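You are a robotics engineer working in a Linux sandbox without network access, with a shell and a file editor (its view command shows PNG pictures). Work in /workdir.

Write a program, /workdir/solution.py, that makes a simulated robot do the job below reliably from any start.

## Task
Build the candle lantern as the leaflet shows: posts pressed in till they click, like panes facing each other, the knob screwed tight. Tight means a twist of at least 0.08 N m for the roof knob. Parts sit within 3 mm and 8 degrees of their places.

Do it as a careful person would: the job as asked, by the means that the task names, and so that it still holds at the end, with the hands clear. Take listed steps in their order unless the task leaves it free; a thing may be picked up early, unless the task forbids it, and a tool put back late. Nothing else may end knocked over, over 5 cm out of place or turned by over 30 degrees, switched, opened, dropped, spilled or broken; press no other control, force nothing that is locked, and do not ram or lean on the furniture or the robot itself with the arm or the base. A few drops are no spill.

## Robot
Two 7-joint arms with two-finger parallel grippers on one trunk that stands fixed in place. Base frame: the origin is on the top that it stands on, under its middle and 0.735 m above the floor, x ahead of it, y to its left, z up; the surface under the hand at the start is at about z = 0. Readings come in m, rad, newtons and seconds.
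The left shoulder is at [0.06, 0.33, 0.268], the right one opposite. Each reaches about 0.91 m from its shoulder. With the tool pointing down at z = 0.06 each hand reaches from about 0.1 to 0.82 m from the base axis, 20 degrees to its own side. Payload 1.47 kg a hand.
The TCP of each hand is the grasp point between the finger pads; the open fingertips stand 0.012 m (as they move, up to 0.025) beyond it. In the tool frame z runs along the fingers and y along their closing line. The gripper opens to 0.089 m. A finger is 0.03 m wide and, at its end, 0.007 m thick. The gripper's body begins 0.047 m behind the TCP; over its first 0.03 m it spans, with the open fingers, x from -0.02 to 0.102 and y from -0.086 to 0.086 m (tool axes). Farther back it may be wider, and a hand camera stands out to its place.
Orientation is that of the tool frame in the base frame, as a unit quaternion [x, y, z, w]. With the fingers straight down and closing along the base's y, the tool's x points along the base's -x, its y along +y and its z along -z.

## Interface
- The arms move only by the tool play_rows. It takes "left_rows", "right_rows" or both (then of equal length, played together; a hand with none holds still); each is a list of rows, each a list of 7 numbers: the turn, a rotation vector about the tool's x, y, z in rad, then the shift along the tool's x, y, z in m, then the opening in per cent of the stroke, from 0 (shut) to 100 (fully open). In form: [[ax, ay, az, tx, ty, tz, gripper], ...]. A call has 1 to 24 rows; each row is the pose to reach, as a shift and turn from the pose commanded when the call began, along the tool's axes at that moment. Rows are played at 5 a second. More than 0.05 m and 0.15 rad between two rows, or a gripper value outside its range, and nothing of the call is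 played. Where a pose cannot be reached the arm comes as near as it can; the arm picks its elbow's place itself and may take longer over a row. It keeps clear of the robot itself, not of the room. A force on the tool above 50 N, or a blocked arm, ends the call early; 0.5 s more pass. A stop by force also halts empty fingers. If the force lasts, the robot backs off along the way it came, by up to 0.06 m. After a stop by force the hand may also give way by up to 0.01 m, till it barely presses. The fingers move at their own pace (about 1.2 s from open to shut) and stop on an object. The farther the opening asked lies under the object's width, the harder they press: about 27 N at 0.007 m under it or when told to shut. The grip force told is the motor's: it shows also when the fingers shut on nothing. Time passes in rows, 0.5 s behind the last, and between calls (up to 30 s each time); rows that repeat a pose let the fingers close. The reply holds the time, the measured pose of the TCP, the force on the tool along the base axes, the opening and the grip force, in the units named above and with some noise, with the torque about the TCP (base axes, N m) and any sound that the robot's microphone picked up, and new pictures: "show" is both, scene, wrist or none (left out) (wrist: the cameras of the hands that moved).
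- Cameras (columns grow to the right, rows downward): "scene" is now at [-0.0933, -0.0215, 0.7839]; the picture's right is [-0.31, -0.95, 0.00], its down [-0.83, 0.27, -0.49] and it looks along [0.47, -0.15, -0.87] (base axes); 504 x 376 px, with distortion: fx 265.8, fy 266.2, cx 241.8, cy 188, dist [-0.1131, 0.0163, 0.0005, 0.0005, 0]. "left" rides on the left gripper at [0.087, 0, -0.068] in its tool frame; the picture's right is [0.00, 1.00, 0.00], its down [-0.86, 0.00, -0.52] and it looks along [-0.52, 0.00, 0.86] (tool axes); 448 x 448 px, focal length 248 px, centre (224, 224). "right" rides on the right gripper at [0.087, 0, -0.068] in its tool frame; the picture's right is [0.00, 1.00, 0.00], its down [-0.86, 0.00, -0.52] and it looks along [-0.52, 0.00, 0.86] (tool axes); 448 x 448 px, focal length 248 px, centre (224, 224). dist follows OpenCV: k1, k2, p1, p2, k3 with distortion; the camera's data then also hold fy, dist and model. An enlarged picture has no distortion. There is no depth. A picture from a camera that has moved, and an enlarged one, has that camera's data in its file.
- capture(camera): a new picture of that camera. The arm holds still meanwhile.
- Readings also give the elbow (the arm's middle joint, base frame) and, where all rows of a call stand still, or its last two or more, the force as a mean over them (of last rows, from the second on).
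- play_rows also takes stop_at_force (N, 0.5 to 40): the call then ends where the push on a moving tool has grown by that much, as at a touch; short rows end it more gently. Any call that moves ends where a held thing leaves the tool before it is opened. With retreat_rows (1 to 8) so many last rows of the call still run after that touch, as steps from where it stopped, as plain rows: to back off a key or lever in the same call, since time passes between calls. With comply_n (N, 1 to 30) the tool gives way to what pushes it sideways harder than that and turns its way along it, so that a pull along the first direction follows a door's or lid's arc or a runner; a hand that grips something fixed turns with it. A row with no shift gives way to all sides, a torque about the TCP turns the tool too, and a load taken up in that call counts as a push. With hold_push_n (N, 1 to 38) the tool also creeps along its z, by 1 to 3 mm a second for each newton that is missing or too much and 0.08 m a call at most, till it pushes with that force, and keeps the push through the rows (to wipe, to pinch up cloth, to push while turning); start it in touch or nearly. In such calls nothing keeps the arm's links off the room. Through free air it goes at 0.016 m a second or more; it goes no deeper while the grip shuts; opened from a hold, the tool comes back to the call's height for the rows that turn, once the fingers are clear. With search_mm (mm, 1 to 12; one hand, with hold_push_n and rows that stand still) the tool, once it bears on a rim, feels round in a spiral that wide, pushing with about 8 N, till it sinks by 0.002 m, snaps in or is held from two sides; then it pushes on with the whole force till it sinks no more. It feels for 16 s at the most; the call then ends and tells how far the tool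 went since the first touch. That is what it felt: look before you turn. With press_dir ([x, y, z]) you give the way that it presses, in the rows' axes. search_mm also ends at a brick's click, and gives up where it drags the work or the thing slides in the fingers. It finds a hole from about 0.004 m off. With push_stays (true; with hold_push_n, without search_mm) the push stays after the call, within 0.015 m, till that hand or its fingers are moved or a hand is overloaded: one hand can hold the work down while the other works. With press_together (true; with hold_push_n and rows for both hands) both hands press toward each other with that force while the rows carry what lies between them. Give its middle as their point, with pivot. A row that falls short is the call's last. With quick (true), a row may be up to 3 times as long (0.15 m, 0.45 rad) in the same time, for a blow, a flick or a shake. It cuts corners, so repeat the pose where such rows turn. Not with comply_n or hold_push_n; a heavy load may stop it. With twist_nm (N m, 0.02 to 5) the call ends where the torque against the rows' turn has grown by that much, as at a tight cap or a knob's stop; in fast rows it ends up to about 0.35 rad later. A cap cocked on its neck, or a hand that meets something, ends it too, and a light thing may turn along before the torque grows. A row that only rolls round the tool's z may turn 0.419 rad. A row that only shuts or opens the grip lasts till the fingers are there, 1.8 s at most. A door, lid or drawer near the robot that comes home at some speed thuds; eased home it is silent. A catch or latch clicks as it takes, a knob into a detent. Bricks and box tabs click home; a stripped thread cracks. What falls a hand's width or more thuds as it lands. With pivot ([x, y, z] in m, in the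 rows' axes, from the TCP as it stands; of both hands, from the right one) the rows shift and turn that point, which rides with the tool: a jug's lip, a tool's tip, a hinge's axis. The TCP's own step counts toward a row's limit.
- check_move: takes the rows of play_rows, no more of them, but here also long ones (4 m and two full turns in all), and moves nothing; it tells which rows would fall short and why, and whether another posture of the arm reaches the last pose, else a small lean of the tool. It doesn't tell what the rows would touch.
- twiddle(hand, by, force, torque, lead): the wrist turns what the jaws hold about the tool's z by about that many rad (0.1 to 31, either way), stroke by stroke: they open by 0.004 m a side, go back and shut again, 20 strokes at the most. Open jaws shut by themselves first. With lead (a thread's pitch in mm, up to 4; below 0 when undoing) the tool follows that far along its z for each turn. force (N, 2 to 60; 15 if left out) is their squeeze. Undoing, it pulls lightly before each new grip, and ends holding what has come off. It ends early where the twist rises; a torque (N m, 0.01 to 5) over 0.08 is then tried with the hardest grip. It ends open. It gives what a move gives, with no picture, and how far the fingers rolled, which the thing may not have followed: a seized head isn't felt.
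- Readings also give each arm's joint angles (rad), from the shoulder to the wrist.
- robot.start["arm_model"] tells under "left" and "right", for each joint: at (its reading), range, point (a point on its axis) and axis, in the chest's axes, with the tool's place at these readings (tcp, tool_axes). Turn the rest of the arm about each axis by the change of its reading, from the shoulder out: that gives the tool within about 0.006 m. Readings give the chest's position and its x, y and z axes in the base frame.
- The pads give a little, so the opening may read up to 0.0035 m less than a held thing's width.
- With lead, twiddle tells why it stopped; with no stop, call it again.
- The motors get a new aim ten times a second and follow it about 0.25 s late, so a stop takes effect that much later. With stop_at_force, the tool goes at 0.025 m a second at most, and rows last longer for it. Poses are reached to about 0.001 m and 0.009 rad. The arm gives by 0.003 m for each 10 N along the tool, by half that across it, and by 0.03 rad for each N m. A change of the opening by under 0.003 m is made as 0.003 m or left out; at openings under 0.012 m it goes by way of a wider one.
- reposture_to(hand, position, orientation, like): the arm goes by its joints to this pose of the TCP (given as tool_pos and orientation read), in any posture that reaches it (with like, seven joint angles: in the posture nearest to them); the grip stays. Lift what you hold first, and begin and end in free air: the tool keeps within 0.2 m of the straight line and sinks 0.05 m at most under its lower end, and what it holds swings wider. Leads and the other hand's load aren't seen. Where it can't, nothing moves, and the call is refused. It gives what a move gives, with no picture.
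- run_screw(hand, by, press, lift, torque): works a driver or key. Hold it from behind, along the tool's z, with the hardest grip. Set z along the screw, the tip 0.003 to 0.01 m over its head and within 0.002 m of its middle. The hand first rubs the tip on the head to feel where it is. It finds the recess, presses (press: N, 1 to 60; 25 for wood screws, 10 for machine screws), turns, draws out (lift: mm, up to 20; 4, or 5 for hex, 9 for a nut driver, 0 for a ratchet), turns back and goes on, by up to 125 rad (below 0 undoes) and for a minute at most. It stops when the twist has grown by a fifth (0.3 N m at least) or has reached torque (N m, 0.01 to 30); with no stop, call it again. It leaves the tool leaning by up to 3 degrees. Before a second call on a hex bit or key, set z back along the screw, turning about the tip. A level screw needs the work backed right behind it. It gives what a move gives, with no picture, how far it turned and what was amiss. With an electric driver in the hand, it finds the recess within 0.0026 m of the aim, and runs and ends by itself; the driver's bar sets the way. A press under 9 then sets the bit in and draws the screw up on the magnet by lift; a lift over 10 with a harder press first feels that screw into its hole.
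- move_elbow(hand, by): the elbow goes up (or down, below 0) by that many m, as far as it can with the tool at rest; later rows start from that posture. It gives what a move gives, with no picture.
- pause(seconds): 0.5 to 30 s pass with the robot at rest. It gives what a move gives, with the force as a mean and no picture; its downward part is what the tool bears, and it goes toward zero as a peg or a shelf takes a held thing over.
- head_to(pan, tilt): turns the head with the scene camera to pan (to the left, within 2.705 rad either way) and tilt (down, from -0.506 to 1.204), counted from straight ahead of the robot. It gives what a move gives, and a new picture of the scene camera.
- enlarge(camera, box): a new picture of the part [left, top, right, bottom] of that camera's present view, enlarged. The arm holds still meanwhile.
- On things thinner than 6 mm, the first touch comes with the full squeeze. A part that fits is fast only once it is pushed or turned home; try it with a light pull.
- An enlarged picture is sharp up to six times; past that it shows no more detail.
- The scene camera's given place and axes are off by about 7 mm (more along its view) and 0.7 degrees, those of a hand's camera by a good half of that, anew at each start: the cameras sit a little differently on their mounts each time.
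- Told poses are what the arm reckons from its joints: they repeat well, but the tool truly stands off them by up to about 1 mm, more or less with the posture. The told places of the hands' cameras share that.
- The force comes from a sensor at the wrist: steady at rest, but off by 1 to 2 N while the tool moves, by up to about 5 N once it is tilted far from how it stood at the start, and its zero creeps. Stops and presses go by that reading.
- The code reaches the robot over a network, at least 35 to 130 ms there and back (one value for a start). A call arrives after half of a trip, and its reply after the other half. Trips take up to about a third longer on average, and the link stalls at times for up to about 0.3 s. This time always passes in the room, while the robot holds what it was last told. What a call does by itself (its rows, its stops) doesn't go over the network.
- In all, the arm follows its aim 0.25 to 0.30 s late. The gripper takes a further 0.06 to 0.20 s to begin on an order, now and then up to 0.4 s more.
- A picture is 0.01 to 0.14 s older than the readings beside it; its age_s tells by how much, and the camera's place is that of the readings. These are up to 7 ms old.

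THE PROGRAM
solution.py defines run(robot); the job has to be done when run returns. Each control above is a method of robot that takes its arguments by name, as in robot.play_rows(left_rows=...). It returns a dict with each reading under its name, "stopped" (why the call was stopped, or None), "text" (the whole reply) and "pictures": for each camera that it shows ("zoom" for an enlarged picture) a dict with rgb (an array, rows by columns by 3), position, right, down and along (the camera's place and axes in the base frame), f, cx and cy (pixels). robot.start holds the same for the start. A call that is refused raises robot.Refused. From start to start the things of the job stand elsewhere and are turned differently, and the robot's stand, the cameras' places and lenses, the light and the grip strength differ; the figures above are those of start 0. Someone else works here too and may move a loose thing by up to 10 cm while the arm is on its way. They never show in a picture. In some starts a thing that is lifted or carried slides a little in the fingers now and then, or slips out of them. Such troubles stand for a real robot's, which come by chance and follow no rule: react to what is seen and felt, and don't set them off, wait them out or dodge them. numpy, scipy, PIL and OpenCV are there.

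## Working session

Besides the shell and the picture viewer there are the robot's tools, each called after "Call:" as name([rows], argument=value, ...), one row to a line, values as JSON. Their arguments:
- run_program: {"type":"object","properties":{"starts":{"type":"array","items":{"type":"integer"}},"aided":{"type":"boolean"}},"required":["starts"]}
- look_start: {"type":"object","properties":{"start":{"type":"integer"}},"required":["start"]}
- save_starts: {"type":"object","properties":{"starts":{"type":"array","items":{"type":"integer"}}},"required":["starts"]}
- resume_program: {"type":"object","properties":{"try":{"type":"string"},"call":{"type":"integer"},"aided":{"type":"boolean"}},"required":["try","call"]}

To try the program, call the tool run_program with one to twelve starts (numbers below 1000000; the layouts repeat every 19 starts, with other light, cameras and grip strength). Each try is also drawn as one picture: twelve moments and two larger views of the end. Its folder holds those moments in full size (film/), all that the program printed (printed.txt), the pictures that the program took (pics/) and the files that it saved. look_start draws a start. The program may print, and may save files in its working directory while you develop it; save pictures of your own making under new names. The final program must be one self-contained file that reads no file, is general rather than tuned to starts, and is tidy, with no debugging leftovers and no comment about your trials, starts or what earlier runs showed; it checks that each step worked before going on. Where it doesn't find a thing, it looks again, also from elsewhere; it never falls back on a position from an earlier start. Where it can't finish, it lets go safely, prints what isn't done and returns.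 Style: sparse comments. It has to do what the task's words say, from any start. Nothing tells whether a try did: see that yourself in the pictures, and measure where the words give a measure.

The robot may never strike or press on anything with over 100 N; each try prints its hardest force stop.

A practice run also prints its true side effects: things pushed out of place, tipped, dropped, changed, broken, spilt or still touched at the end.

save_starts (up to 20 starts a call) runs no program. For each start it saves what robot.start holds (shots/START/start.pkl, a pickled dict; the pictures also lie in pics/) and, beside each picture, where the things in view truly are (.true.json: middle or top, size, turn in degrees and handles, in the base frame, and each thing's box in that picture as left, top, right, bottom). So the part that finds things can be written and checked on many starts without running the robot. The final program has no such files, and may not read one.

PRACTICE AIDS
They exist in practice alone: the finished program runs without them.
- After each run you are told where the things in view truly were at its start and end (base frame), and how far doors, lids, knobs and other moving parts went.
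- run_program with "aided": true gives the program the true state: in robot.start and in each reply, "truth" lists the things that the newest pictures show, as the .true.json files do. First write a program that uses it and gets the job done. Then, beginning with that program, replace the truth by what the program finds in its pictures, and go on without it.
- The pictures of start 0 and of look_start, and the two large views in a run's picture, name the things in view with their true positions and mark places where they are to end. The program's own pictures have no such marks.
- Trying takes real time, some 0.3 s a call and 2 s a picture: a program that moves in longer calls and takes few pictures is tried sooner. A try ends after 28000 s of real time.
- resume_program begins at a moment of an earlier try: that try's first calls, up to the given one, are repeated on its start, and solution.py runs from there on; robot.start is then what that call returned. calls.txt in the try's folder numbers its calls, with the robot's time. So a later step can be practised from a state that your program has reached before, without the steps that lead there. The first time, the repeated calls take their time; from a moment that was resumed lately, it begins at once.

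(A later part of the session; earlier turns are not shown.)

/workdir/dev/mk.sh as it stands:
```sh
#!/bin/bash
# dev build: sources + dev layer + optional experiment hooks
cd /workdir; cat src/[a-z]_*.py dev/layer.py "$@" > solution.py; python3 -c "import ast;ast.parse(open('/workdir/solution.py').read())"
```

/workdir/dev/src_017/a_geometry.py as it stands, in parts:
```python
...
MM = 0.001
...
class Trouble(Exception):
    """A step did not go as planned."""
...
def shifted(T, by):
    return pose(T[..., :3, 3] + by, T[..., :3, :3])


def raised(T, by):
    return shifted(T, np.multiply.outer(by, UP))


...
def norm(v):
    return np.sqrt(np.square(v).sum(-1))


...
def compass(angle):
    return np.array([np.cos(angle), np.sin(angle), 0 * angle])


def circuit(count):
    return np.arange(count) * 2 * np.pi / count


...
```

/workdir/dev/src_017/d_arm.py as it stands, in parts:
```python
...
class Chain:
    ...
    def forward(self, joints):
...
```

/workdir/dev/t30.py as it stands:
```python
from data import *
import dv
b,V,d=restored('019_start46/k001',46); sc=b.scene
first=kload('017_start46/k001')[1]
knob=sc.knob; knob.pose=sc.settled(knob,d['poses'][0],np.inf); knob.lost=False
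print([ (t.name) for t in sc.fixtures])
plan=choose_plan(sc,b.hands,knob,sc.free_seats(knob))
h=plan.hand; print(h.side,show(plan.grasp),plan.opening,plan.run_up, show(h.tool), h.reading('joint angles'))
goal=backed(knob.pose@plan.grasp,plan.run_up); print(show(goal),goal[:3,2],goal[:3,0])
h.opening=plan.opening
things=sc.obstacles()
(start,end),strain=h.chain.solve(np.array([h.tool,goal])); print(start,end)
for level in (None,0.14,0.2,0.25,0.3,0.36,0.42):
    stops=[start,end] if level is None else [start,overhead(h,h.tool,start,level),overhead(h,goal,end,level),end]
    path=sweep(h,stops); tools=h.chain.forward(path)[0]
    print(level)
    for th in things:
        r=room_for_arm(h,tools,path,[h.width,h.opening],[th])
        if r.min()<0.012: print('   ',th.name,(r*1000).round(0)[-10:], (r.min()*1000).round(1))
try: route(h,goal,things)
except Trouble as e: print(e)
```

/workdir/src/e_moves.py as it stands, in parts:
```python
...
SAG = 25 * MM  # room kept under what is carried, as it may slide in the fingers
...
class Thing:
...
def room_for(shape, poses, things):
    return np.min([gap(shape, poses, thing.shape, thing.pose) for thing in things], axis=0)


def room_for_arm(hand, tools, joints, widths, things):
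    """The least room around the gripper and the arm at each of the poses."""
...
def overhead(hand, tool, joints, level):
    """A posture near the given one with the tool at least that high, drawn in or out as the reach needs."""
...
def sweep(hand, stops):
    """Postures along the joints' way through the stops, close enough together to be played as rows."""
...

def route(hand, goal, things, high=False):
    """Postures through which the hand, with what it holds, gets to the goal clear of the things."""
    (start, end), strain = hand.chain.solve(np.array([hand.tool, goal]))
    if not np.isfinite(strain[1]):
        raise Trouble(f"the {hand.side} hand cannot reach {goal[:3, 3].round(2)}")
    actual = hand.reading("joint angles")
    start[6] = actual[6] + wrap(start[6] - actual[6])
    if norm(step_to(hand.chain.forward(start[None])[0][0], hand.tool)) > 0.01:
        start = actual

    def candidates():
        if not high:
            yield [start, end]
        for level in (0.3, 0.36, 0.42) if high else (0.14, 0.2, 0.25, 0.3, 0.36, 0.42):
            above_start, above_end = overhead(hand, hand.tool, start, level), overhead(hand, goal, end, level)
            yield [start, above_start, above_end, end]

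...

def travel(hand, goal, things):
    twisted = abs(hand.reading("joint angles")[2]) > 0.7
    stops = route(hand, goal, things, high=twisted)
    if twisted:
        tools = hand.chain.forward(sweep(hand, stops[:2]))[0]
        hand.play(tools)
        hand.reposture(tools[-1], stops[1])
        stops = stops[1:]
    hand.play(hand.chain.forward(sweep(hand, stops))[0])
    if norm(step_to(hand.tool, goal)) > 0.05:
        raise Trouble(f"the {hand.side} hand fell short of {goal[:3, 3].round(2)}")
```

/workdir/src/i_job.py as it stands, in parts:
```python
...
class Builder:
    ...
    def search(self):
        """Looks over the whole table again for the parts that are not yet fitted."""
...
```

```bash
cd /workdir && cat dev/ed.py && python3 - <<'E'
import sys; sys.path.insert(0,'dev')
from ed import *
s=open('src/e_moves.py').read()
a=s.index("    def candidates():"); b=s.index("def travel(")
new='''    def candidates(asides):
        if not high:
            yield [start, end]
        for level in (0.3, 0.36, 0.42) if high else (0.14, 0.2, 0.25, 0.3, 0.36, 0.42):
            for aside in asides:
                yield [start, overhead(hand, shifted(hand.tool, aside), start, level),
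                       overhead(hand, shifted(goal, aside), end, level), end]

    for asides in (np.zeros((1, 3)), 0.06 * compass(circuit(6)).T):
        passable = []
        for stops in candidates(asides):
            room, wanted = room_along(hand, stops, things)
            if (room >= wanted).all():
                return stops
            if room.min() > min(3 * MM, room[0] - MM, room[-1] - MM):
                passable.append(((room - wanted).min(), stops))
        if passable:
            return max(passable, key=lambda option: option[0])[1]
    raise Trouble(f"the {hand.side} hand has no clear way to {goal[:3, 3].round(2)}")


'''
s=s[:a]+new+s[b:]
s=s.replace('''def route(hand, goal''','''def room_along(hand, stops, things):
    """The room around the arm and what it holds on its way through the stops, and the room that is wanted there."""
    path = sweep(hand, stops)
    path = np.insert(path, range(1, len(path)), (path[1:] + path[:-1]) / 2, axis=0)
    tools = hand.chain.forward(path)[0]
    room = room_for_arm(hand, tools, path, [hand.width] + [hand.opening] * (not hand.holding), things)
    for sag in (0, SAG) if hand.holding else ():
        room = np.minimum(room, room_for(hand.holding.shape, raised(tools @ hand.held, -sag), things))
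    gone = np.r_[0, np.cumsum(norm(np.diff(tools[:, :3, 3], axis=0)))]
    return room, np.minimum(0.025, np.minimum(room[0] + 0.15 * gone, room[-1] + 0.15 * (gone[-1] - gone)) - 2 * MM)


def route(hand, goal''')
open('src/e_moves.py','w').write(s)
E
dev/mk.sh; cd dev; cat >> t30.py <<'E'
t=time.time(); st=route(h,goal,things); print(np.array(st), time.time()-t); r,w=room_along(h,st,things); print((r*1000).round(0),(w*1000).round(0))
E
python3 t30.py | tail -12
```

```text
def sub(f,a,b,n=1):
    f='/workdir/src/'+f; s=open(f).read(); assert s.count(a)>=1,(f,a); open(f,'w').write(s.replace(a,b) if n==0 else s.replace(a,b,n))
def span(f,a,b,new):
    f='/workdir/src/'+f; s=open(f).read(); i=s.index(a); j=s.index(b,i) if b else len(s); open(f,'w').write(s[:i]+new+s[j:])
0.42
    post [40. 40. 40. 40. 20.  7. -5. -2. 11. 11.] -4.8
    orange pane [40. 40. 40. 40. 26. 13.  5. 11. 20. 20.] 4.6
    white pane [40. 40. 40. 40. 28. 17.  2.  7. 20. 20.] 1.7
    roof [40. 40. 40. 31. 15.  0. -4. -4.  9.  9.] -3.8
[[ 1.101   0.3069  0.      2.0454 -0.4226  0.7604 -0.9385]
 [ 1.2181  0.1839  0.      2.1068 -0.3946  0.8509 -0.8633]
 [ 1.0109 -0.0624  0.      2.5705 -1.0413  0.1427  0.9233]
 [ 0.8425  0.2246  0.      2.3484 -1.6782  0.0328  1.4223]] 0.8347878456115723
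[31. 35. 40. 40. 40. 40. 40. 40. 40. 40. 40. 40. 40. 40. 40. 39. 35. 31. 29. 29. 28. 28. 27. 27. 28. 30. 32. 33. 35. 37. 39. 40. 40. 40. 40. 40. 40. 40. 33. 27. 23. 21.
 19. 14.  9.  9.  9.] [25. 25. 25. 25. 25. 25. 25. 25. 25. 25. 25. 25. 25. 25. 25. 25. 25. 25. 25. 25. 25. 25. 25. 25. 25. 25. 24. 24. 23. 23. 22. 22. 21. 20. 19. 19. 19. 18. 17. 15. 13. 12.
 10.  8.  7.  7.  7.]
```

Call:
run_program(starts=[40,41,42,43,44,45,47,48,49,50,51,53], aided=true)

```text
start 40: the program ran to its end; ended at 1069 s after 558 calls; force stops 0; side effects: none; picture: runs/020_start40/film.png
truly, at the start (base frame, m): red candle middle [0.414, 0.107, 0.018], turned 86.0 degrees; orange lantern pane middle [0.62, -0.092, 0.059], turned 0.0 degrees; orange lantern pane middle [0.735, 0.038, 0.059], turned 0.0 degrees; white lantern pane middle [0.735, -0.092, 0.059], turned 0.0 degrees; white lantern pane middle [0.62, 0.038, 0.059], turned 0.0 degrees; lantern roof middle [0.2, -0.08, 0.035], turned 0.0 degrees; lantern post middle [0.16, 0.055, 0.071], turned 0.0 degrees; lantern post middle [0.22, 0.055, 0.071], turned 0.0 degrees; lantern post middle [0.28, 0.055, 0.071], turned 0.0 degrees; lantern post middle [0.34, 0.055, 0.071], turned 0.0 degrees; roof knob middle [0.368, 0.222, 0.016], turned -75.0 degrees; lantern base middle [0.46, -0.03, 0.022], turned 0.0 degrees; green work board middle [0.46, -0.02, 0.014], turned 0.0 degrees
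truly, at the end (base frame, m): red candle middle [0.46, -0.031, 0.038], turned 76.0 degrees; orange lantern pane middle [0.46, 0.011, 0.079], turned 0.0 degrees; orange lantern pane middle [0.46, -0.072, 0.079], turned 0.0 degrees; white lantern pane middle [0.501, -0.031, 0.079], turned -90.0 degrees; white lantern pane middle [0.419, -0.031, 0.079], turned 90.0 degrees; lantern roof middle [0.46, -0.03, 0.155], turned 1.0 degrees; lantern post middle [0.502, -0.073, 0.077], turned -90.0 degrees; lantern post middle [0.418, 0.012, 0.077], turned 0.0 degrees; lantern post middle [0.418, -0.072, 0.077], turned 0.0 degrees; lantern post middle [0.502, 0.011, 0.077], turned 0.0 degrees; roof knob middle [0.46, -0.03, 0.187], turned -94.0 degrees
Trying again: the post slipped out.
The lantern is built.

start 41: the program ran to its end; ended at 948 s after 531 calls; force stops 0; side effects: none; picture: runs/020_start41/film.png
truly, at the start (base frame, m): red candle middle [0.229, 0.196, 0.009], turned -53.0 degrees; orange lantern pane middle [0.62, -0.092, 0.059], turned 0.0 degrees; orange lantern pane middle [0.735, 0.038, 0.059], turned 0.0 degrees; white lantern pane middle [0.735, -0.092, 0.059], turned 0.0 degrees; white lantern pane middle [0.62, 0.038, 0.059], turned 0.0 degrees; lantern roof middle [0.2, -0.08, 0.035], turned 0.0 degrees; lantern post middle [0.16, 0.055, 0.071], turned 0.0 degrees; lantern post middle [0.22, 0.055, 0.071], turned 0.0 degrees; lantern post middle [0.28, 0.055, 0.071], turned 0.0 degrees; lantern post middle [0.34, 0.055, 0.071], turned 0.0 degrees; roof knob middle [0.325, -0.13, 0.025], turned 0.0 degrees; lantern base middle [0.46, -0.03, 0.022], turned 0.0 degrees; green work board middle [0.46, -0.02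, 0.014], turned 0.0 degrees
truly, at the end (base frame, m): red candle middle [0.46, -0.03, 0.038], turned -93.0 degrees; orange lantern pane middle [0.46, 0.011, 0.079], turned 0.0 degrees; orange lantern pane middle [0.46, -0.072, 0.079], turned 0.0 degrees; white lantern pane middle [0.417, -0.03, 0.079], turned 90.0 degrees; white lantern pane middle [0.501, -0.03, 0.079], turned 90.0 degrees; lantern roof middle [0.46, -0.03, 0.155], turned 1.0 degrees; lantern post middle [0.418, -0.072, 0.077], turned -90.0 degrees; lantern post middle [0.502, -0.072, 0.077], turned -90.0 degrees; lantern post middle [0.418, 0.012, 0.077], turned 0.0 degrees; lantern post middle [0.502, 0.012, 0.077], turned 0.0 degrees; roof knob middle [0.46, -0.03, 0.187], turned 0.0 degrees
The lantern is built.

start 42: the program ran to its end; ended at 1075 s after 637 calls; force stops 0; side effects: none; picture: runs/020_start42/film.png
truly, at the start (base frame, m): red candle middle [0.179, 0.125, 0.018], turned 57.0 degrees; orange lantern pane middle [0.62, -0.092, 0.059], turned 0.0 degrees; orange lantern pane middle [0.735, 0.038, 0.059], turned 0.0 degrees; white lantern pane middle [0.735, -0.092, 0.059], turned 0.0 degrees; white lantern pane middle [0.62, 0.038, 0.059], turned 0.0 degrees; lantern roof middle [0.2, -0.08, 0.035], turned 0.0 degrees; lantern post middle [0.16, 0.055, 0.071], turned 0.0 degrees; lantern post middle [0.22, 0.055, 0.071], turned 0.0 degrees; lantern post middle [0.28, 0.055, 0.071], turned 0.0 degrees; lantern post middle [0.34, 0.055, 0.071], turned 0.0 degrees; roof knob middle [0.325, -0.13, 0.025], turned 0.0 degrees; lantern base middle [0.46, -0.03, 0.022], turned 0.0 degrees; green work board middle [0.46, -0.02, 0.014],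 turned 0.0 degrees
truly, at the end (base frame, m): red candle middle [0.459, -0.031, 0.038], turned 33.0 degrees; orange lantern pane middle [0.46, 0.011, 0.079], turned 0.0 degrees; orange lantern pane middle [0.46, -0.073, 0.079], turned 0.0 degrees; white lantern pane middle [0.418, -0.03, 0.079], turned 90.0 degrees; white lantern pane middle [0.502, -0.03, 0.079], turned -90.0 degrees; lantern roof middle [0.46, -0.031, 0.155], turned 1.0 degrees; lantern post middle [0.418, -0.072, 0.077], turned -91.0 degrees; lantern post middle [0.502, 0.011, 0.077], turned -90.0 degrees; lantern post middle [0.418, 0.012, 0.077], turned 0.0 degrees; lantern post middle [0.502, -0.073, 0.077], turned 0.0 degrees; roof knob middle [0.46, -0.031, 0.187], turned -9.0 degrees
The lantern is built.

start 43: the program ran to its end; ended at 995 s after 544 calls; force stops 0; side effects: none; picture: runs/020_start43/film.png
truly, at the start (base frame, m): red candle middle [0.395, 0.108, 0.018], turned -1.0 degrees; orange lantern pane middle [0.62, -0.092, 0.059], turned 0.0 degrees; orange lantern pane middle [0.735, 0.038, 0.059], turned 0.0 degrees; white lantern pane middle [0.735, -0.092, 0.059], turned 0.0 degrees; white lantern pane middle [0.62, 0.038, 0.059], turned 0.0 degrees; lantern roof middle [0.2, -0.08, 0.035], turned 0.0 degrees; lantern post middle [0.16, 0.055, 0.071], turned 0.0 degrees; lantern post middle [0.22, 0.055, 0.071], turned 0.0 degrees; lantern post middle [0.28, 0.055, 0.071], turned 0.0 degrees; lantern post middle [0.34, 0.055, 0.071], turned 0.0 degrees; roof knob middle [0.325, -0.13, 0.025], turned 0.0 degrees; lantern base middle [0.46, -0.03, 0.022], turned 0.0 degrees; green work board middle [0.46, -0.02, 0.014], turned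 0.0 degrees; lantern leaflet middle [0.817, 0.242, 0.133], turned 0.0 degrees
truly, at the end (base frame, m): red candle middle [0.459, -0.03, 0.038], turned -42.0 degrees; orange lantern pane middle [0.46, -0.072, 0.079], turned 0.0 degrees; white lantern pane middle [0.502, -0.03, 0.079], turned -90.0 degrees; white lantern pane middle [0.419, -0.03, 0.079], turned 90.0 degrees; lantern roof middle [0.46, -0.03, 0.155], turned 1.0 degrees; lantern post middle [0.418, 0.012, 0.077], turned 0.0 degrees; lantern post middle [0.502, 0.012, 0.077], turned 90.0 degrees; lantern post middle [0.418, -0.072, 0.077], turned 0.0 degrees; lantern post middle [0.502, -0.072, 0.077], turned 0.0 degrees; roof knob middle [0.46, -0.03, 0.187], turned 1.0 degrees
The lantern is built.

start 44: the program ran to its end; ended at 954 s after 523 calls; force stops 0; side effects: none; picture: runs/020_start44/film.png
truly, at the start (base frame, m): red candle middle [0.418, 0.247, 0.009], turned 97.0 degrees; orange lantern pane middle [0.62, -0.092, 0.059], turned 0.0 degrees; orange lantern pane middle [0.735, 0.038, 0.059], turned 0.0 degrees; white lantern pane middle [0.735, -0.092, 0.059], turned 0.0 degrees; white lantern pane middle [0.62, 0.038, 0.059], turned 0.0 degrees; lantern roof middle [0.2, -0.08, 0.035], turned 0.0 degrees; lantern post middle [0.16, 0.055, 0.071], turned 0.0 degrees; lantern post middle [0.22, 0.055, 0.071], turned 0.0 degrees; lantern post middle [0.28, 0.055, 0.071], turned 0.0 degrees; lantern post middle [0.34, 0.055, 0.071], turned 0.0 degrees; roof knob middle [0.325, -0.13, 0.025], turned 0.0 degrees; lantern base middle [0.46, -0.03, 0.022], turned 0.0 degrees; green work board middle [0.46, -0.02, 0.014], turned 0.0 degrees
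truly, at the end (base frame, m): red candle middle [0.46, -0.03, 0.038], turned 75.0 degrees; orange lantern pane middle [0.46, -0.072, 0.079], turned 0.0 degrees; white lantern pane middle [0.418, -0.03, 0.079], turned -90.0 degrees; white lantern pane middle [0.502, -0.031, 0.079], turned -90.0 degrees; lantern roof middle [0.46, -0.03, 0.155], turned 1.0 degrees; lantern post middle [0.418, 0.012, 0.077], turned 0.0 degrees; lantern post middle [0.502, 0.012, 0.077], turned 90.0 degrees; lantern post middle [0.418, -0.072, 0.077], turned 0.0 degrees; lantern post middle [0.502, -0.072, 0.077], turned 0.0 degrees; roof knob middle [0.46, -0.03, 0.187], turned -22.0 degrees
The lantern is built.

start 45: the program ran to its end; ended at 964 s after 537 calls; force stops 0; side effects: none; picture: runs/020_start45/film.png
truly, at the start (base frame, m): red candle middle [0.257, 0.142, 0.014], turned -175.0 degrees; orange lantern pane middle [0.62, -0.092, 0.059], turned 0.0 degrees; orange lantern pane middle [0.735, 0.038, 0.059], turned 0.0 degrees; white lantern pane middle [0.735, -0.092, 0.059], turned 0.0 degrees; white lantern pane middle [0.62, 0.038, 0.059], turned 0.0 degrees; lantern roof middle [0.2, -0.08, 0.035], turned 0.0 degrees; lantern post middle [0.16, 0.055, 0.071], turned 0.0 degrees; lantern post middle [0.22, 0.055, 0.071], turned 0.0 degrees; lantern post middle [0.28, 0.055, 0.071], turned 0.0 degrees; lantern post middle [0.34, 0.055, 0.071], turned 0.0 degrees; roof knob middle [0.325, -0.13, 0.025], turned 0.0 degrees; lantern base middle [0.46, -0.03, 0.022], turned 0.0 degrees; green work board middle [0.46, -0.02, 0.014], turned 0.0 degrees
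truly, at the end (base frame, m): red candle middle [0.461, -0.031, 0.038], turned 114.0 degrees; orange lantern pane middle [0.461, 0.011, 0.079], turned 0.0 degrees; orange lantern pane middle [0.46, -0.072, 0.079], turned 0.0 degrees; white lantern pane middle [0.419, -0.03, 0.079], turned 90.0 degrees; white lantern pane middle [0.502, -0.031, 0.079], turned -90.0 degrees; lantern roof middle [0.462, -0.031, 0.155], turned 0.0 degrees; lantern post middle [0.503, 0.011, 0.077], turned -90.0 degrees; lantern post middle [0.503, -0.073, 0.077], turned -91.0 degrees; lantern post middle [0.419, 0.012, 0.077], turned -1.0 degrees; lantern post middle [0.419, -0.072, 0.077], turned -1.0 degrees; roof knob middle [0.462, -0.031, 0.187], turned 8.0 degrees
The lantern is built.

start 47: the program ran to its end; ended at 933 s after 514 calls; force stops 0; side effects: none; picture: runs/020_start47/film.png
truly, at the start (base frame, m): red candle middle [0.335, -0.05, 0.018], turned 0.0 degrees; orange lantern pane middle [0.62, -0.092, 0.059], turned 0.0 degrees; orange lantern pane middle [0.735, 0.038, 0.059], turned 0.0 degrees; white lantern pane middle [0.735, -0.092, 0.059], turned 0.0 degrees; white lantern pane middle [0.62, 0.038, 0.059], turned 0.0 degrees; lantern roof middle [0.2, -0.08, 0.035], turned 0.0 degrees; lantern post middle [0.16, 0.055, 0.071], turned 0.0 degrees; lantern post middle [0.22, 0.055, 0.071], turned 0.0 degrees; lantern post middle [0.28, 0.055, 0.071], turned 0.0 degrees; lantern post middle [0.34, 0.055, 0.071], turned 0.0 degrees; roof knob middle [0.348, 0.154, 0.016], turned -86.0 degrees; lantern base middle [0.46, -0.03, 0.022], turned 0.0 degrees; green work board middle [0.46, -0.02, 0.014], turned 0.0 degrees
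truly, at the end (base frame, m): red candle middle [0.459, -0.03, 0.038], turned 0.0 degrees; orange lantern pane middle [0.459, -0.072, 0.079], turned 0.0 degrees; white lantern pane middle [0.418, -0.03, 0.079], turned -90.0 degrees; white lantern pane middle [0.502, -0.03, 0.079], turned -90.0 degrees; lantern roof middle [0.46, -0.03, 0.155], turned 1.0 degrees; lantern post middle [0.418, 0.012, 0.077], turned 0.0 degrees; lantern post middle [0.502, -0.072, 0.077], turned 0.0 degrees; lantern post middle [0.502, 0.012, 0.077], turned 90.0 degrees; lantern post middle [0.418, -0.072, 0.077], turned 0.0 degrees; roof knob middle [0.46, -0.03, 0.187], turned -127.0 degrees
The lantern is built.

start 48: the program ran to its end; ended at 1107 s after 587 calls; force stops 0; side effects: none; picture: runs/020_start48/film.png
truly, at the start (base frame, m): red candle middle [0.152, 0.22, 0.009], turned -38.0 degrees; orange lantern pane middle [0.62, -0.092, 0.059], turned 0.0 degrees; orange lantern pane middle [0.735, 0.038, 0.059], turned 0.0 degrees; white lantern pane middle [0.735, -0.092, 0.059], turned 0.0 degrees; white lantern pane middle [0.62, 0.038, 0.059], turned 0.0 degrees; lantern roof middle [0.2, -0.08, 0.035], turned 0.0 degrees; lantern post middle [0.16, 0.055, 0.071], turned 0.0 degrees; lantern post middle [0.22, 0.055, 0.071], turned 0.0 degrees; lantern post middle [0.28, 0.055, 0.071], turned 0.0 degrees; lantern post middle [0.34, 0.055, 0.071], turned 0.0 degrees; roof knob middle [0.325, -0.13, 0.025], turned 0.0 degrees; lantern base middle [0.46, -0.03, 0.022], turned 0.0 degrees; green work board middle [0.46, -0.02, 0.014], turned 0.0 degrees
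truly, at the end (base frame, m): red candle middle [0.46, -0.03, 0.038], turned -64.0 degrees; orange lantern pane middle [0.46, 0.011, 0.079], turned 0.0 degrees; orange lantern pane middle [0.461, -0.072, 0.079], turned 0.0 degrees; white lantern pane middle [0.418, -0.031, 0.079], turned -90.0 degrees; white lantern pane middle [0.502, -0.031, 0.079], turned -90.0 degrees; lantern roof middle [0.46, -0.03, 0.155], turned 1.0 degrees; lantern post middle [0.418, -0.072, 0.077], turned -90.0 degrees; lantern post middle [0.502, -0.072, 0.077], turned -90.0 degrees; lantern post middle [0.502, 0.012, 0.077], turned 0.0 degrees; lantern post middle [0.418, 0.012, 0.077], turned 1.0 degrees; roof knob middle [0.46, -0.03, 0.187], turned 23.0 degrees
Trying again: the roof slipped out.
The lantern is built.

start 49: the program ran to its end; ended at 1104 s after 643 calls; force stops 0; side effects: none; picture: runs/020_start49/film.png
truly, at the start (base frame, m): red candle middle [0.335, -0.05, 0.018], turned 0.0 degrees; orange lantern pane middle [0.62, -0.092, 0.059], turned 0.0 degrees; orange lantern pane middle [0.735, 0.038, 0.059], turned 0.0 degrees; white lantern pane middle [0.735, -0.092, 0.059], turned 0.0 degrees; white lantern pane middle [0.62, 0.038, 0.059], turned 0.0 degrees; lantern roof middle [0.2, -0.08, 0.035], turned 0.0 degrees; lantern post middle [0.16, 0.055, 0.071], turned 0.0 degrees; lantern post middle [0.22, 0.055, 0.071], turned 0.0 degrees; lantern post middle [0.28, 0.055, 0.071], turned 0.0 degrees; lantern post middle [0.34, 0.055, 0.071], turned 0.0 degrees; roof knob middle [0.439, 0.207, 0.014], turned -161.0 degrees; lantern base middle [0.46, -0.03, 0.022], turned 0.0 degrees; green work board middle [0.46,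 -0.02, 0.014], turned 0.0 degrees
truly, at the end (base frame, m): red candle middle [0.46, -0.031, 0.038], turned 18.0 degrees; orange lantern pane middle [0.46, -0.073, 0.079], turned 0.0 degrees; white lantern pane middle [0.418, -0.031, 0.079], turned -90.0 degrees; white lantern pane middle [0.502, -0.03, 0.079], turned -90.0 degrees; lantern roof middle [0.46, -0.031, 0.155], turned 1.0 degrees; lantern post middle [0.418, 0.011, 0.077], turned 0.0 degrees; lantern post middle [0.502, 0.012, 0.077], turned 0.0 degrees; lantern post middle [0.418, -0.073, 0.077], turned 0.0 degrees; lantern post middle [0.502, -0.072, 0.077], turned 0.0 degrees; roof knob middle [0.46, -0.031, 0.187], turned -73.0 degrees
The lantern is built.

start 50: the program ran to its end; ended at 942 s after 522 calls; force stops 0; side effects: none; picture: runs/020_start50/film.png
truly, at the start (base frame, m): red candle middle [0.335, -0.05, 0.018], turned 0.0 degrees; orange lantern pane middle [0.62, -0.092, 0.059], turned 0.0 degrees; orange lantern pane middle [0.735, 0.038, 0.059], turned 0.0 degrees; white lantern pane middle [0.735, -0.092, 0.059], turned 0.0 degrees; white lantern pane middle [0.62, 0.038, 0.059], turned 0.0 degrees; lantern roof middle [0.2, -0.08, 0.035], turned 0.0 degrees; lantern post middle [0.16, 0.055, 0.071], turned 0.0 degrees; lantern post middle [0.22, 0.055, 0.071], turned 0.0 degrees; lantern post middle [0.28, 0.055, 0.071], turned 0.0 degrees; lantern post middle [0.34, 0.055, 0.071], turned 0.0 degrees; roof knob middle [0.139, 0.106, 0.025], turned -52.0 degrees; lantern base middle [0.46, -0.03, 0.022], turned 0.0 degrees; green work board middle [0.46, -0.02, 0.014], turned 0.0 degrees; lantern leaflet middle [0.775, 0.25, 0.133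], turned -1.0 degrees
truly, at the end (base frame, m): red candle middle [0.46, -0.029, 0.038], turned 11.0 degrees; orange lantern pane middle [0.46, -0.072, 0.079], turned 0.0 degrees; white lantern pane middle [0.419, -0.03, 0.079], turned 90.0 degrees; white lantern pane middle [0.502, -0.031, 0.079], turned -90.0 degrees; lantern roof middle [0.461, -0.031, 0.155], turned 0.0 degrees; lantern post middle [0.502, -0.072, 0.077], turned -1.0 degrees; lantern post middle [0.418, 0.012, 0.077], turned 0.0 degrees; lantern post middle [0.418, -0.072, 0.077], turned 0.0 degrees; lantern post middle [0.502, 0.012, 0.077], turned -1.0 degrees; roof knob middle [0.461, -0.031, 0.187], turned -108.0 degrees
The lantern is built.

start 51: the program ran to its end; ended at 1041 s after 548 calls; force stops 0; side effects: none; picture: runs/020_start51/film.png
truly, at the start (base frame, m): red candle middle [0.288, 0.138, 0.015], turned 77.0 degrees; orange lantern pane middle [0.62, -0.092, 0.059], turned 0.0 degrees; orange lantern pane middle [0.735, 0.038, 0.059], turned 0.0 degrees; white lantern pane middle [0.735, -0.092, 0.059], turned 0.0 degrees; white lantern pane middle [0.62, 0.038, 0.059], turned 0.0 degrees; lantern roof middle [0.2, -0.08, 0.035], turned 0.0 degrees; lantern post middle [0.16, 0.055, 0.071], turned 0.0 degrees; lantern post middle [0.22, 0.055, 0.071], turned 0.0 degrees; lantern post middle [0.28, 0.055, 0.071], turned 0.0 degrees; lantern post middle [0.34, 0.055, 0.071], turned 0.0 degrees; roof knob middle [0.565, 0.212, 0.013], turned -35.0 degrees; lantern base middle [0.46, -0.03, 0.022], turned 0.0 degrees; green work board middle [0.46, -0.02, 0.014], turned 0.0 degrees
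truly, at the end (base frame, m): red candle middle [0.46, -0.03, 0.038], turned 92.0 degrees; orange lantern pane middle [0.46, 0.012, 0.079], turned 0.0 degrees; orange lantern pane middle [0.46, -0.072, 0.079], turned 0.0 degrees; white lantern pane middle [0.501, -0.03, 0.079], turned -90.0 degrees; white lantern pane middle [0.417, -0.03, 0.079], turned 90.0 degrees; lantern roof middle [0.461, -0.031, 0.155], turned 1.0 degrees; lantern post middle [0.418, -0.072, 0.077], turned -90.0 degrees; lantern post middle [0.502, 0.012, 0.077], turned -90.0 degrees; lantern post middle [0.418, 0.012, 0.077], turned 0.0 degrees; lantern post middle [0.502, -0.072, 0.077], turned 0.0 degrees; roof knob middle [0.461, -0.031, 0.187], turned -72.0 degrees
The lantern is built.

start 53: the program ran to its end; ended at 936 s after 543 calls; force stops 0; side effects: none; picture: runs/020_start53/film.png
truly, at the start (base frame, m): red candle middle [0.539, 0.121, 0.018], turned -87.0 degrees; orange lantern pane middle [0.62, -0.092, 0.059], turned 0.0 degrees; orange lantern pane middle [0.735, 0.038, 0.059], turned 0.0 degrees; white lantern pane middle [0.735, -0.092, 0.059], turned 0.0 degrees; white lantern pane middle [0.62, 0.038, 0.059], turned 0.0 degrees; lantern roof middle [0.2, -0.08, 0.035], turned 0.0 degrees; lantern post middle [0.16, 0.055, 0.071], turned 0.0 degrees; lantern post middle [0.22, 0.055, 0.071], turned 0.0 degrees; lantern post middle [0.28, 0.055, 0.071], turned 0.0 degrees; lantern post middle [0.34, 0.055, 0.071], turned 0.0 degrees; roof knob middle [0.325, -0.13, 0.025], turned 0.0 degrees; lantern base middle [0.46, -0.03, 0.022], turned 0.0 degrees; green work board middle [0.46, -0.02, 0.014], turned 0.0 degrees
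truly, at the end (base frame, m): red candle middle [0.461, -0.03, 0.038], turned -106.0 degrees; orange lantern pane middle [0.459, -0.072, 0.079], turned 0.0 degrees; orange lantern pane middle [0.46, 0.012, 0.079], turned 0.0 degrees; white lantern pane middle [0.417, -0.031, 0.079], turned -90.0 degrees; white lantern pane middle [0.502, -0.03, 0.079], turned -90.0 degrees; lantern roof middle [0.46, -0.03, 0.155], turned 1.0 degrees; lantern post middle [0.418, 0.012, 0.077], turned -1.0 degrees; lantern post middle [0.418, -0.072, 0.077], turned 0.0 degrees; lantern post middle [0.502, 0.012, 0.077], turned 0.0 degrees; lantern post middle [0.502, -0.072, 0.077], turned 0.0 degrees; roof knob middle [0.46, -0.03, 0.187], turned -3.0 degrees
The lantern is built.
```

```bash
cd /workdir; for r in runs/020_*; do r=${r#runs/}; echo "=== $r"; grep -a "TROUBLE\|BLOCKED\|STAGE" runs/$r/log.txt | sed -e 's/  */ /g' | cut -c1-170; done; echo; grep -ah "in hand" runs/020_*/log.txt | sed -e 's/  */ /g' | awk '{print}' | grep -a "pane\|post" | python3 -c "
import sys,re
import numpy as np
for l in sys.stdin:
    m=re.search(r'in hand (.*) \[(.*)\] support (\S+) (\S+)',l); x=np.array(m[2].split(),float)
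    if abs(x[6])>3.5 or abs(x[3:6]).max()>1.5 or float(m[3])<0.5: print(l.strip())
"
```

```text
=== 020_start40
 272 435 TROUBLE the post slipped out
=== 020_start41
=== 020_start42
 202 356 BLOCKED 3.4 [-0.4 -1.1 6.6 -0.05 -0.01 0.01] [-0.4 -1.1 0. ]
 207 367 BLOCKED 3.4 [-0.4 -0.9 5.8 0.09 0.01 0.04] [-0. -0.02 0. ]
 211 376 BLOCKED 3.8 [-2.2 1.4 6.5 -0.01 -0.03 -0.03] [-0.015 0.008 0. ]
 215 386 BLOCKED 3.4 [-0.2 -1.2 6.4 0.07 0.07 0.01] [ 0.01 -0.016 0. ]
 219 397 BLOCKED 3.3 [-1.8 -1.2 7.2 -0.04 0.01 -0.03] [-1.8 -1.2 0. ]
 224 408 BLOCKED 3.3 [-1.7 -1.6 7.9 0.01 0.02 -0.01] [-1.7 -1.6 0. ]
 228 418 BLOCKED 3.4 [-1.7 -0.3 6.3 -0.05 0.01 -0.03] [-1.7 -0.3 0. ]
 233 429 BLOCKED 3.3 [ 0.2 0.1 5.9 0.11 0.06 -0.01] [ 0.012 -0.018 0. ]
 244 447 BLOCKED 3.4 [-0.8 -0.7 7. 0.01 0.05 -0.01] [-0.8 -0.7 0. ]
 248 457 BLOCKED 3.4 [0.3 0. 4.4 0.08 0.04 0. ] [ 0.011 -0.019 0. ]
 252 466 BLOCKED 3.3 [-2.4 -0.4 7.3 0.02 0.1 0.02] [-2.4 -0.4 0. ]
 256 475 BLOCKED 3.3 [-0.2 -0.8 6.2 -0.03 0.11 0.02] [ 0.016 0. -0. ]
 260 484 BLOCKED 3.2 [-1.3 0. 5.8 -0.09 0.04 0. ] [-0. 0.015 0. ]
 264 493 BLOCKED 3.3 [ 0.3 -0.6 4.3 -0.01 0.04 0.01] [ 0.3 -0.6 0. ]
 268 500 BLOCKED 3.3 [-1.1 0.2 5.8 0.04 0.09 0. ] [-1.1 0.2 0. ]
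 272 512 BLOCKED 3.4 [-0.4 -1.3 6.4 0.06 0.05 0.01] [ 0.006 -0.016 0. ]
=== 020_start43
 467 714 BLOCKED 99.6 [ 0. 0. 4.9 -0.01 -0.18 0. ] [-0.034 0.002 0. ]
 473 725 BLOCKED 99.0 [-0.7 0.3 6. 0.04 -0.16 0.02] [-0.032 -0.003 0. ]
=== 020_start44
=== 020_start45
=== 020_start47
=== 020_start48
 169 311 plan candle right cost 4.05 STAGE p [ 1.9 -7.1 33.9] rv [-133.6 102.5 20.2] -> table p [445.9 94.2 9. ] rv [0. 0. 0.]
 775 1062 TROUBLE the roof slipped out
=== 020_start49
 725 1024 plan knob right cost 5.37 STAGE p [ 5.9 21.9 23.9] rv [ 88.3 67.7 -74.4] -> roof p [ 0. 0. 42.] rv [ 0. 0. 45.]
 758 1055 BLOCKED 11.0 [-1.1 0.9 7.3 -0.1 -0.04 0.03] [-1.1 0.9 0. ]
 762 1062 BLOCKED 10.8 [ 0.1 0.5 5.9 -0.08 -0.06 0.07] [-0.737 0.675 0. ]
 767 1069 BLOCKED 10.9 [-1.3 -0.2 6.7 -0.14 -0.03 -0.01] [-1.3 -0.2 0. ]
 771 1075 BLOCKED 10.3 [ 0.2 0.8 5.9 -0.1 -0.08 0.03] [0.2 0.8 0. ]
 775 1082 BLOCKED 10.0 [-0.8 1. 6.3 -0.13 -0.06 0.01] [-0.8 1. 0. ]
 827 1141 plan knob right cost 3.85 STAGE p [ 0. 16.5 36. ] rv [ 100.3 -100.3 42.4] -> table p [444.7 97. 9. ] rv [ 0. 0. 45.]
=== 020_start50
=== 020_start51
 778 1059 plan knob right cost 6.81 STAGE p [ 0. 16.5 36. ] rv [100.3 100.3 -42.4] -> table p [446.3 97.1 9. ] rv [ 0. 0. 45.]
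=== 020_start53
 375 599 BLOCKED 10.1 [-0.8 1.9 5.6 0.13 0.04 0.01] [-0.8 1.9 0. ]

303 452 in hand post [ 0.24 -0.11 0.01 -0.14 0.72 -0.04 12.74 -2.23 -1.4 ] support 0.55 0.53
523 742 in hand orange pane [ 0.02 0.03 -0.01 -0.21 -0.25 -0.15 20.34 -2.21 -2.07] support 0.58 0.56
493 798 in hand post [ 0.15 0. -0.02 0.35 0.22 -0.05 -0.29 -0.9 0.61] support 0.48 0.48
543 856 in hand orange pane [ 0.18 0.15 0.03 0.1 0.58 -0.14 5.3 -0.5 -0.04] support 0.59 0.59
568 809 in hand white pane [-0.14 -0.21 0.03 0.05 -0.69 0.02 4.72 1.63 -0.7 ] support 0.72 0.72
454 659 in hand post [-0.2 -0.31 -0.03 0.36 0.05 -0.12 -0.53 0.91 -0.77] support 0.48 0.48
644 902 in hand white pane [-0.4 -0.11 0.01 0.11 0.43 -0.1 3.67 0.01 0.09] support 0.72 0.72
324 499 in hand post [ 0.24 -0.31 -0.03 -0.06 0.42 -0.1 18.88 -0.78 0.97] support 0.60 0.58
640 914 in hand white pane [-0.7 0.19 0. -0.15 0.19 -0.25 27.79 -1.69 0.03] support 0.70 0.68
411 620 in hand post [ 0.02 0.15 -0.03 0.16 0.22 -0. -0.6 0.26 -0.19] support 0.45 0.45
490 752 in hand orange pane [-0.01 -0.02 0.04 -0.13 0.42 -0.09 6.09 0.75 0.32] support 0.61 0.61
555 835 in hand white pane [ 0.28 -0.25 0.08 0.03 -0.25 0.03 9.88 0.49 -0.02] support 0.65 0.65
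633 935 in hand white pane [-0.04 0.24 0.03 -0.03 0.87 -0.08 5.13 -1.15 -1.88] support 0.76 0.76
```

```bash
cd /workdir && grep -a "lowered" runs/020_*/log.txt | sed -e 's/  */ /g' | python3 -c "
import sys,re
import numpy as np
for l in sys.stdin:
    m=re.search(r'lowered \[(.*?)\] \[(.*?)\]',l); x=np.array(m[1].split(),float); f=np.array(m[2].split(),float)
    if abs(x[:2]).max()>1.5 or abs(x[2])>2.5 or abs(f[:2]).max()>3: print(l.strip()[:200])
"; echo; grep -a "confirm" runs/020_*/log.txt | grep -av sketch | sed -e 's/  */ /g' | python3 -c "
import sys,re
for l in sys.stdin:
    m=re.search(r'moved (\S+) support (\S+)',l)
    if float(m[2])<0.55 or float(m[1])>2.5: print(l.strip()[:170])
"
```

```text
runs/020_start40/log.txt: 873 1141 lowered [ 0.76 0.16 7.7 -0. -0.35 -0.29] [-1.2 -1.2 4.8 -0.04 0.1 0. ]
runs/020_start41/log.txt: 759 1040 lowered [ 0.5 -0.1 5.72 0.25 -0.09 -0.07] [-1.8 -1.9 5.1 -0.04 0.05 0. ]
runs/020_start42/log.txt: 281 527 lowered [-0.43 0.62 2.93 0.21 0.1 0.27] [-0.1 -0.3 5. -0.02 0.09 -0.01]
runs/020_start42/log.txt: 341 598 lowered [ 0.55 0.61 3.49 -0.13 0.5 -0.04] [-0.8 -1.2 5.3 -0.06 0.06 0. ]
runs/020_start42/log.txt: 648 1007 lowered [-0.22 -0.6 -2.83 -0.73 0.38 -0.1 ] [-2.9 1.3 6.1 0.01 -0.1 -0.02]
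runs/020_start42/log.txt: 714 1099 lowered [ 0.86 -0.16 -2.64 -0.14 0.14 0.16] [-1.5 0.6 4.7 0.22 0.11 0. ]
runs/020_start42/log.txt: 890 1310 lowered [-0.22 0.57 5.03 0.62 -0.34 -0.04] [-2.5 -1.7 5.2 -0.01 -0.04 0. ]
runs/020_start43/log.txt: 806 1143 lowered [-0.6 0.03 5.57 -0.26 -0.27 0.28] [-2.1 -1.4 5.7 -0.09 0.01 0.01]
runs/020_start44/log.txt: 764 1047 lowered [ 0.53 0.12 7.75 -0.15 0.03 -0.44] [-0.9 -0.9 4.1 -0.07 0.11 0.01]
runs/020_start45/log.txt: 771 1016 lowered [ 0.2 0.33 7.68 0.14 -0.14 -0.08] [-1.8 -1.4 5.5 -0.04 0.1 0.01]
runs/020_start47/log.txt: 736 1008 lowered [-0.44 -0.19 4.92 -0.06 0.22 -0.43] [-1.7 -0.9 4.4 -0.11 -0.01 -0.03]
runs/020_start48/log.txt: 669 945 lowered [ 0.18 -0.19 3.98 -0.19 -0.03 0.35] [-0.6 1.3 4.9 -0.03 -0.01 -0.01]
runs/020_start48/log.txt: 908 1196 lowered [ 0.07 -0.11 5.41 -0.01 -0.08 -0.29] [-1.3 1.1 4.9 0.13 0.06 0. ]
runs/020_start49/log.txt: 392 597 lowered [-0.5 -0.83 2.71 -0.36 -0.11 0.04] [-1.8 1.9 6.1 0.11 0.06 -0.02]
runs/020_start49/log.txt: 780 1092 lowered [-1.89 2.72 7.37 -0.13 -0.34 0.13] [ 0.6 0.2 6.7 -0.14 -0.08 0.01]
runs/020_start49/log.txt: 911 1231 lowered [ 0.58 -0.23 5.64 0.31 -0.03 0.18] [-1.5 -2. 5.4 0.08 0.08 0.02]
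runs/020_start50/log.txt: 750 1059 lowered [-0.27 0.68 6.92 0.06 0.05 0.09] [-1.5 -1.3 5.7 -0.08 0.1 0. ]
runs/020_start51/log.txt: 806 1087 lowered [ 0.13 -0.03 -2.55 0.05 -0.16 -0.43] [-2. -1.6 4.7 -0.13 -0.06 -0.02]
runs/020_start51/log.txt: 846 1131 lowered [ 0.26 0.04 7.72 0.24 -0.11 -0.16] [-1.6 -0.7 4.1 -0.05 0.03 -0.02]
runs/020_start53/log.txt: 221 380 lowered [ 1.13 -0.37 2.93 0.21 -0.16 0.21] [-1. 0.9 3.8 0.09 0.1 0. ]
runs/020_start53/log.txt: 748 1073 lowered [ 0.01 -0.18 5.46 -0.28 0.13 -0.38] [-1.8 -1.8 5.5 -0.01 0.08 0. ]

runs/020_start42/log.txt: 285 534 confirm candle moved 3.0 support 0.72 p [459. -30.8 31.3] rv [-0.2 0.4 14.1]
runs/020_start44/log.txt: 947 1334 confirm knob moved 1.1 support 0.52 p [460.3 -31. 172.4] rv [-0.2 0. 59.3]
runs/020_start49/log.txt: 736 1029 confirm knob moved 0.5 support 0.45 p [437.4 221.7 15.9] rv [96. -1.4 13.2]
runs/020_start51/log.txt: 786 1065 confirm knob moved 0.7 support 0.44 p [570.9 226.1 9.2] rv [ 68.3 -21.8 -0.6]
```

```bash
cd /workdir && awk '$1>=140 && $1<=345' runs/020_start42/log.txt | grep -av "find \|feel" | sed -e 's/  */ /g' | cut -c1-190 | head -90; ls runs/020_start42 | head -30
```

```text
 176 322 found candle p [178.5 124. 9.6] rv [-1. 0.3 39.5] support 0.48 TRUE off [-0.5 -0.8 0.1] tilt 0
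 176 322 sketch k001_find_candle
 176 322 seat candle False off [-281.2 154.1 -18.1] turned 1.1
 176 322 plans fit 0.01 [None, 1.71]
 176 322 plan candle right cost 1.71 final p [ 0. 0. 31.] rv [173.9 46.6 -0. ] -> base p [ 0. 0. 20.] rv [ 0. 0. 15.]
 180 326 confirm candle moved 2.1 support 0.80 p [178.8 125.1 11.2] rv [-0.3 0.3 39.5]
 180 326 sketch k002_confirm_candle
 185 329 at grasp [ 0.64 0.18 -0.13 -0.12 -0.09 -0.14] [-0.5 0. -0.2 -0.01 -0.07 0.01]
 187 332 gripped 0.0376 17.9 [-0.7 -0.5 0. 0.04 -0.08 0.01]
 196 345 hold [-0.1 -0.07 -0.02 -0.08 -0.35 0. -0.25 0. 0. ] support 0.72
 196 345 hold [-0.12 -0.07 -0.31 -0.11 -0.39 0.02 0.07 0. 0. ] support 0.72
 196 345 in hand candle [-0.1 -0.07 -0.02 -0.08 -0.35 0. -0.25 0. 0. ] support 0.72 0.72
 196 345 guide [-0.4 -0.07 0.15 -0. -0. -0.35] support 0.32 p [459. -30.7 7.9] rv [-0. -0. -0.5]
 196 345 sketch k003_hand_candle
 202 356 BLOCKED 3.4 [-0.4 -1.1 6.6 -0.05 -0.01 0.01] [-0.4 -1.1 0. ]
 207 367 BLOCKED 3.4 [-0.4 -0.9 5.8 0.09 0.01 0.04] [-0. -0.02 0. ]
 211 376 BLOCKED 3.8 [-2.2 1.4 6.5 -0.01 -0.03 -0.03] [-0.015 0.008 0. ]
 215 386 BLOCKED 3.4 [-0.2 -1.2 6.4 0.07 0.07 0.01] [ 0.01 -0.016 0. ]
 219 397 BLOCKED 3.3 [-1.8 -1.2 7.2 -0.04 0.01 -0.03] [-1.8 -1.2 0. ]
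 224 408 BLOCKED 3.3 [-1.7 -1.6 7.9 0.01 0.02 -0.01] [-1.7 -1.6 0. ]
 228 418 BLOCKED 3.4 [-1.7 -0.3 6.3 -0.05 0.01 -0.03] [-1.7 -0.3 0. ]
 233 429 BLOCKED 3.3 [ 0.2 0.1 5.9 0.11 0.06 -0.01] [ 0.012 -0.018 0. ]
 237 435 hold [-0.23 0.09 -0.03 -0. 2.97 -0. -0.56 0. 0. ] support 0.69
 237 435 hold [-0.15 0.09 -0.38 -0.01 3.31 -0.23 -0.3 0. 0. ] support 0.72
 237 435 in hand candle [-0.23 0.09 -0.03 -0. 2.97 -0. -0.56 0. 0. ] support 0.69 0.69
 237 435 guide [-0.09 -0.31 0.11 -0. -0. 0.03] support 0.32 p [458.9 -31. 8. ] rv [-0. -0. -0.4]
 237 435 sketch k004_hand_candle
 244 447 BLOCKED 3.4 [-0.8 -0.7 7. 0.01 0.05 -0.01] [-0.8 -0.7 0. ]
 248 457 BLOCKED 3.4 [0.3 0. 4.4 0.08 0.04 0. ] [ 0.011 -0.019 0. ]
 252 466 BLOCKED 3.3 [-2.4 -0.4 7.3 0.02 0.1 0.02] [-2.4 -0.4 0. ]
 256 475 BLOCKED 3.3 [-0.2 -0.8 6.2 -0.03 0.11 0.02] [ 0.016 0. -0. ]
 260 484 BLOCKED 3.2 [-1.3 0. 5.8 -0.09 0.04 0. ] [-0. 0.015 0. ]
 264 493 BLOCKED 3.3 [ 0.3 -0.6 4.3 -0.01 0.04 0.01] [ 0.3 -0.6 0. ]
 268 500 BLOCKED 3.3 [-1.1 0.2 5.8 0.04 0.09 0. ] [-1.1 0.2 0. ]
 272 512 BLOCKED 3.4 [-0.4 -1.3 6.4 0.06 0.05 0.01] [ 0.006 -0.016 0. ]
 276 519 hold [-0.56 -0.04 -0.01 0.07 2.86 -0.01 -0.74 0. 0. ] support 0.69
 276 519 hold [-0.52 -0.04 -0.38 0.08 3.17 -0.24 -0.43 0. 0. ] support 0.71
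 276 519 in hand candle [-0.56 -0.04 -0.01 0.07 2.86 -0.01 -0.74 0. 0. ] support 0.69 0.69
 276 519 guide [ 0.01 -0.25 0.46 -0. -0. -0.41] support 0.33 p [458.9 -31.2 8.4] rv [-0. -0. -0.9]
 276 519 sketch k005_hand_candle
 281 527 lowered [-0.43 0.62 2.93 0.21 0.1 0.27] [-0.1 -0.3 5. -0.02 0.09 -0.01] 
 282 529 ease [ 0.4 -0.1 3.4 0.03 0.04 0. ]
 283 531 ease [ 0.6 0.4 1.2 0.01 -0.01 0. ]
 285 534 confirm candle moved 3.0 support 0.72 p [459. -30.8 31.3] rv [-0.2 0.4 14.1]
 285 534 sketch k006_confirm_candle
 285 534 seat candle False off [0.1 0.5 2.8] turned 0.5
 294 542 found candle p [458.1 -30.9 30.7] rv [ 0.4 0.4 10.1] support 0.54 TRUE off [-0.9 0.1 1.2] tilt 0
 294 542 sketch k007_find_candle
 294 542 seat candle False off [-0.8 0.3 2.2] turned 0.6
 294 542 PART post 
 305 552 found post p [219.5 53.9 12.5] rv [0.1 0.1 0.1] support 0.68 TRUE off [-0.4 -1.1 1.5] tilt 0
 305 552 sketch k008_find_post
 305 552 seat post True off [-198.7 39.6 -3.9] turned 1.0
 305 552 plans fit 0.01 [1.17, 0.04]
 305 552 plan post right cost 0.04 final p [-0. 0. 75.] rv [ 0. 180. 0.] -> base p [42. 42. 8.] rv [ -0. -0. -90.]
 313 558 confirm post moved 1.0 support 0.70 p [219.1 54.5 12.7] rv [-0.1 0.1 0.1]
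 313 558 sketch k009_confirm_post
 320 563 at grasp [ 0.21 -0.36 -0.12 0.33 0.02 -0.05] [-0.4 -0.4 0.4 0.06 -0.05 0.02]
 322 566 gripped 0.018 22.6 [-0.5 -0.2 0.8 0.05 -0.07 0.02]
 332 580 hold [-0.26 -0.07 -0.03 0.18 0.36 0.01 -0.7 -1.01 1.01] support 0.59
 332 580 hold [-0.46 -0.07 -0.36 0.19 0.52 0.08 -0.24 -1.07 0.62] support 0.60
 332 580 hold [-0.31 -0.16 -0.01 0.1 0.18 -0.03 10.48 -1.11 0.14] support 0.43
 332 580 hold [-0.58 -0.09 -0.53 0.24 1.02 -0.05 8.67 -1.17 -1.09] support 0.44
 332 580 hold [-0.1 -0.23 -0.02 0.09 0.5 -0.05 20.18 -1.08 -0.39] support 0.39
 332 580 hold [-0.71 -0.16 -0.33 0.26 1.46 -0.18 19.91 -1.21 0.14] support 0.40
 332 581 hold [-0.04 -0.3 -0. 0. 0.42 -0.05 31.4 -1.1 -0.36] support 0.35
 332 581 hold [-0.44 -0.28 -0.44 0.34 2.04 -0.02 29.16 -1.23 -0.23] support 0.36
 332 581 hold [ 0.02 -0.32 0. -0.04 0.34 -0.07 42.03 -1.09 0.02] support 0.31
 332 581 hold [-0.09 -0.34 -0.09 0.19 1.76 -0.14 41.31 -1.2 0.11] support 0.33
 332 581 hold [-0.07 -0.34 -0.01 -0.09 0.05 -0.09 51.02 -1.09 0.09] support 0.28
 332 581 hold [ 0.1 -0.44 -0.37 0.43 2.45 -0.3 49.55 -1.24 0.4 ] support 0.30
 332 581 hold [-0.01 -0.35 -0. -0.16 0.05 -0.09 61.32 -1.12 -0.05] support 0.26
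 332 582 hold [ 0.01 -0.37 -0.09 -0.15 0.26 -0.19 61.3 -1.17 0.03] support 0.26
 332 582 in hand post [-0.26 -0.07 -0.03 0.18 0.36 0.01 -0.7 -1.01 1.01] support 0.59 0.59
 332 582 guide [ 0.16 -0.22 0.58 -0. 0. 0.88] support 0.48 p [459.1 -31.4 9. ] rv [-0. -0. 0.]
 332 582 sketch k010_hand_post
 341 598 lowered [ 0.55 0.61 3.49 -0.13 0.5 -0.04] [-0.8 -1.2 5.3 -0.06 0.06 0. ] 
 341 598 press [-0.8 -1.2 5.3 -0.06 0.06 0. ] [0. 0. 0. 0. 0. 0.]
 342 600 press [-2. -1.6 8.4 -0.15 0.11 0. ] [ 0.1 0.3 -0.1 0.08 0.08 -0. ]
 343 602 press [-1.6 -1.2 11. -0.09 0.12 0.01] [ 0. 0.2 -0.2 0.32 -0. -0. ]
 344 604 press [-2.4 -0.9 13.8 -0.05 0.16 0.01] [ 0.3 0.6 -0.2 0. 0.16 0.16]
 345 606 press [-1.7 -0.2 12.5 0.08 0.1 0. ] [-0.5 0.4 -2.7 0. 0.16 0.16]
 345 606 snapped [-1.7 -0.2 12.5 0.1 0.1 0. ] heard: snap
 345 608 ease [ 1.1 1.8 4.7 0.1 -0.11 0. ]
calls.txt
film
film.png
k001_find_candle.jpg
k001_find_candle.pkl
k002_confirm_candle.jpg
k002_confirm_candle.pkl
k003_hand_candle.jpg
k003_hand_candle.pkl
k004_hand_candle.jpg
k004_hand_candle.pkl
k005_hand_candle.jpg
k005_hand_candle.pkl
k006_confirm_candle.jpg
k006_confirm_candle.pkl
k007_find_candle.jpg
k007_find_candle.pkl
k008_find_post.jpg
k008_find_post.pkl
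k009_confirm_post.jpg
k009_confirm_post.pkl
k010_hand_post.jpg
k010_hand_post.pkl
k011_confirm_post.jpg
k011_confirm_post.pkl
k012_find_post.jpg
k012_find_post.pkl
k013_confirm_post.jpg
k013_confirm_post.pkl
k014_hand_post.jpg
```

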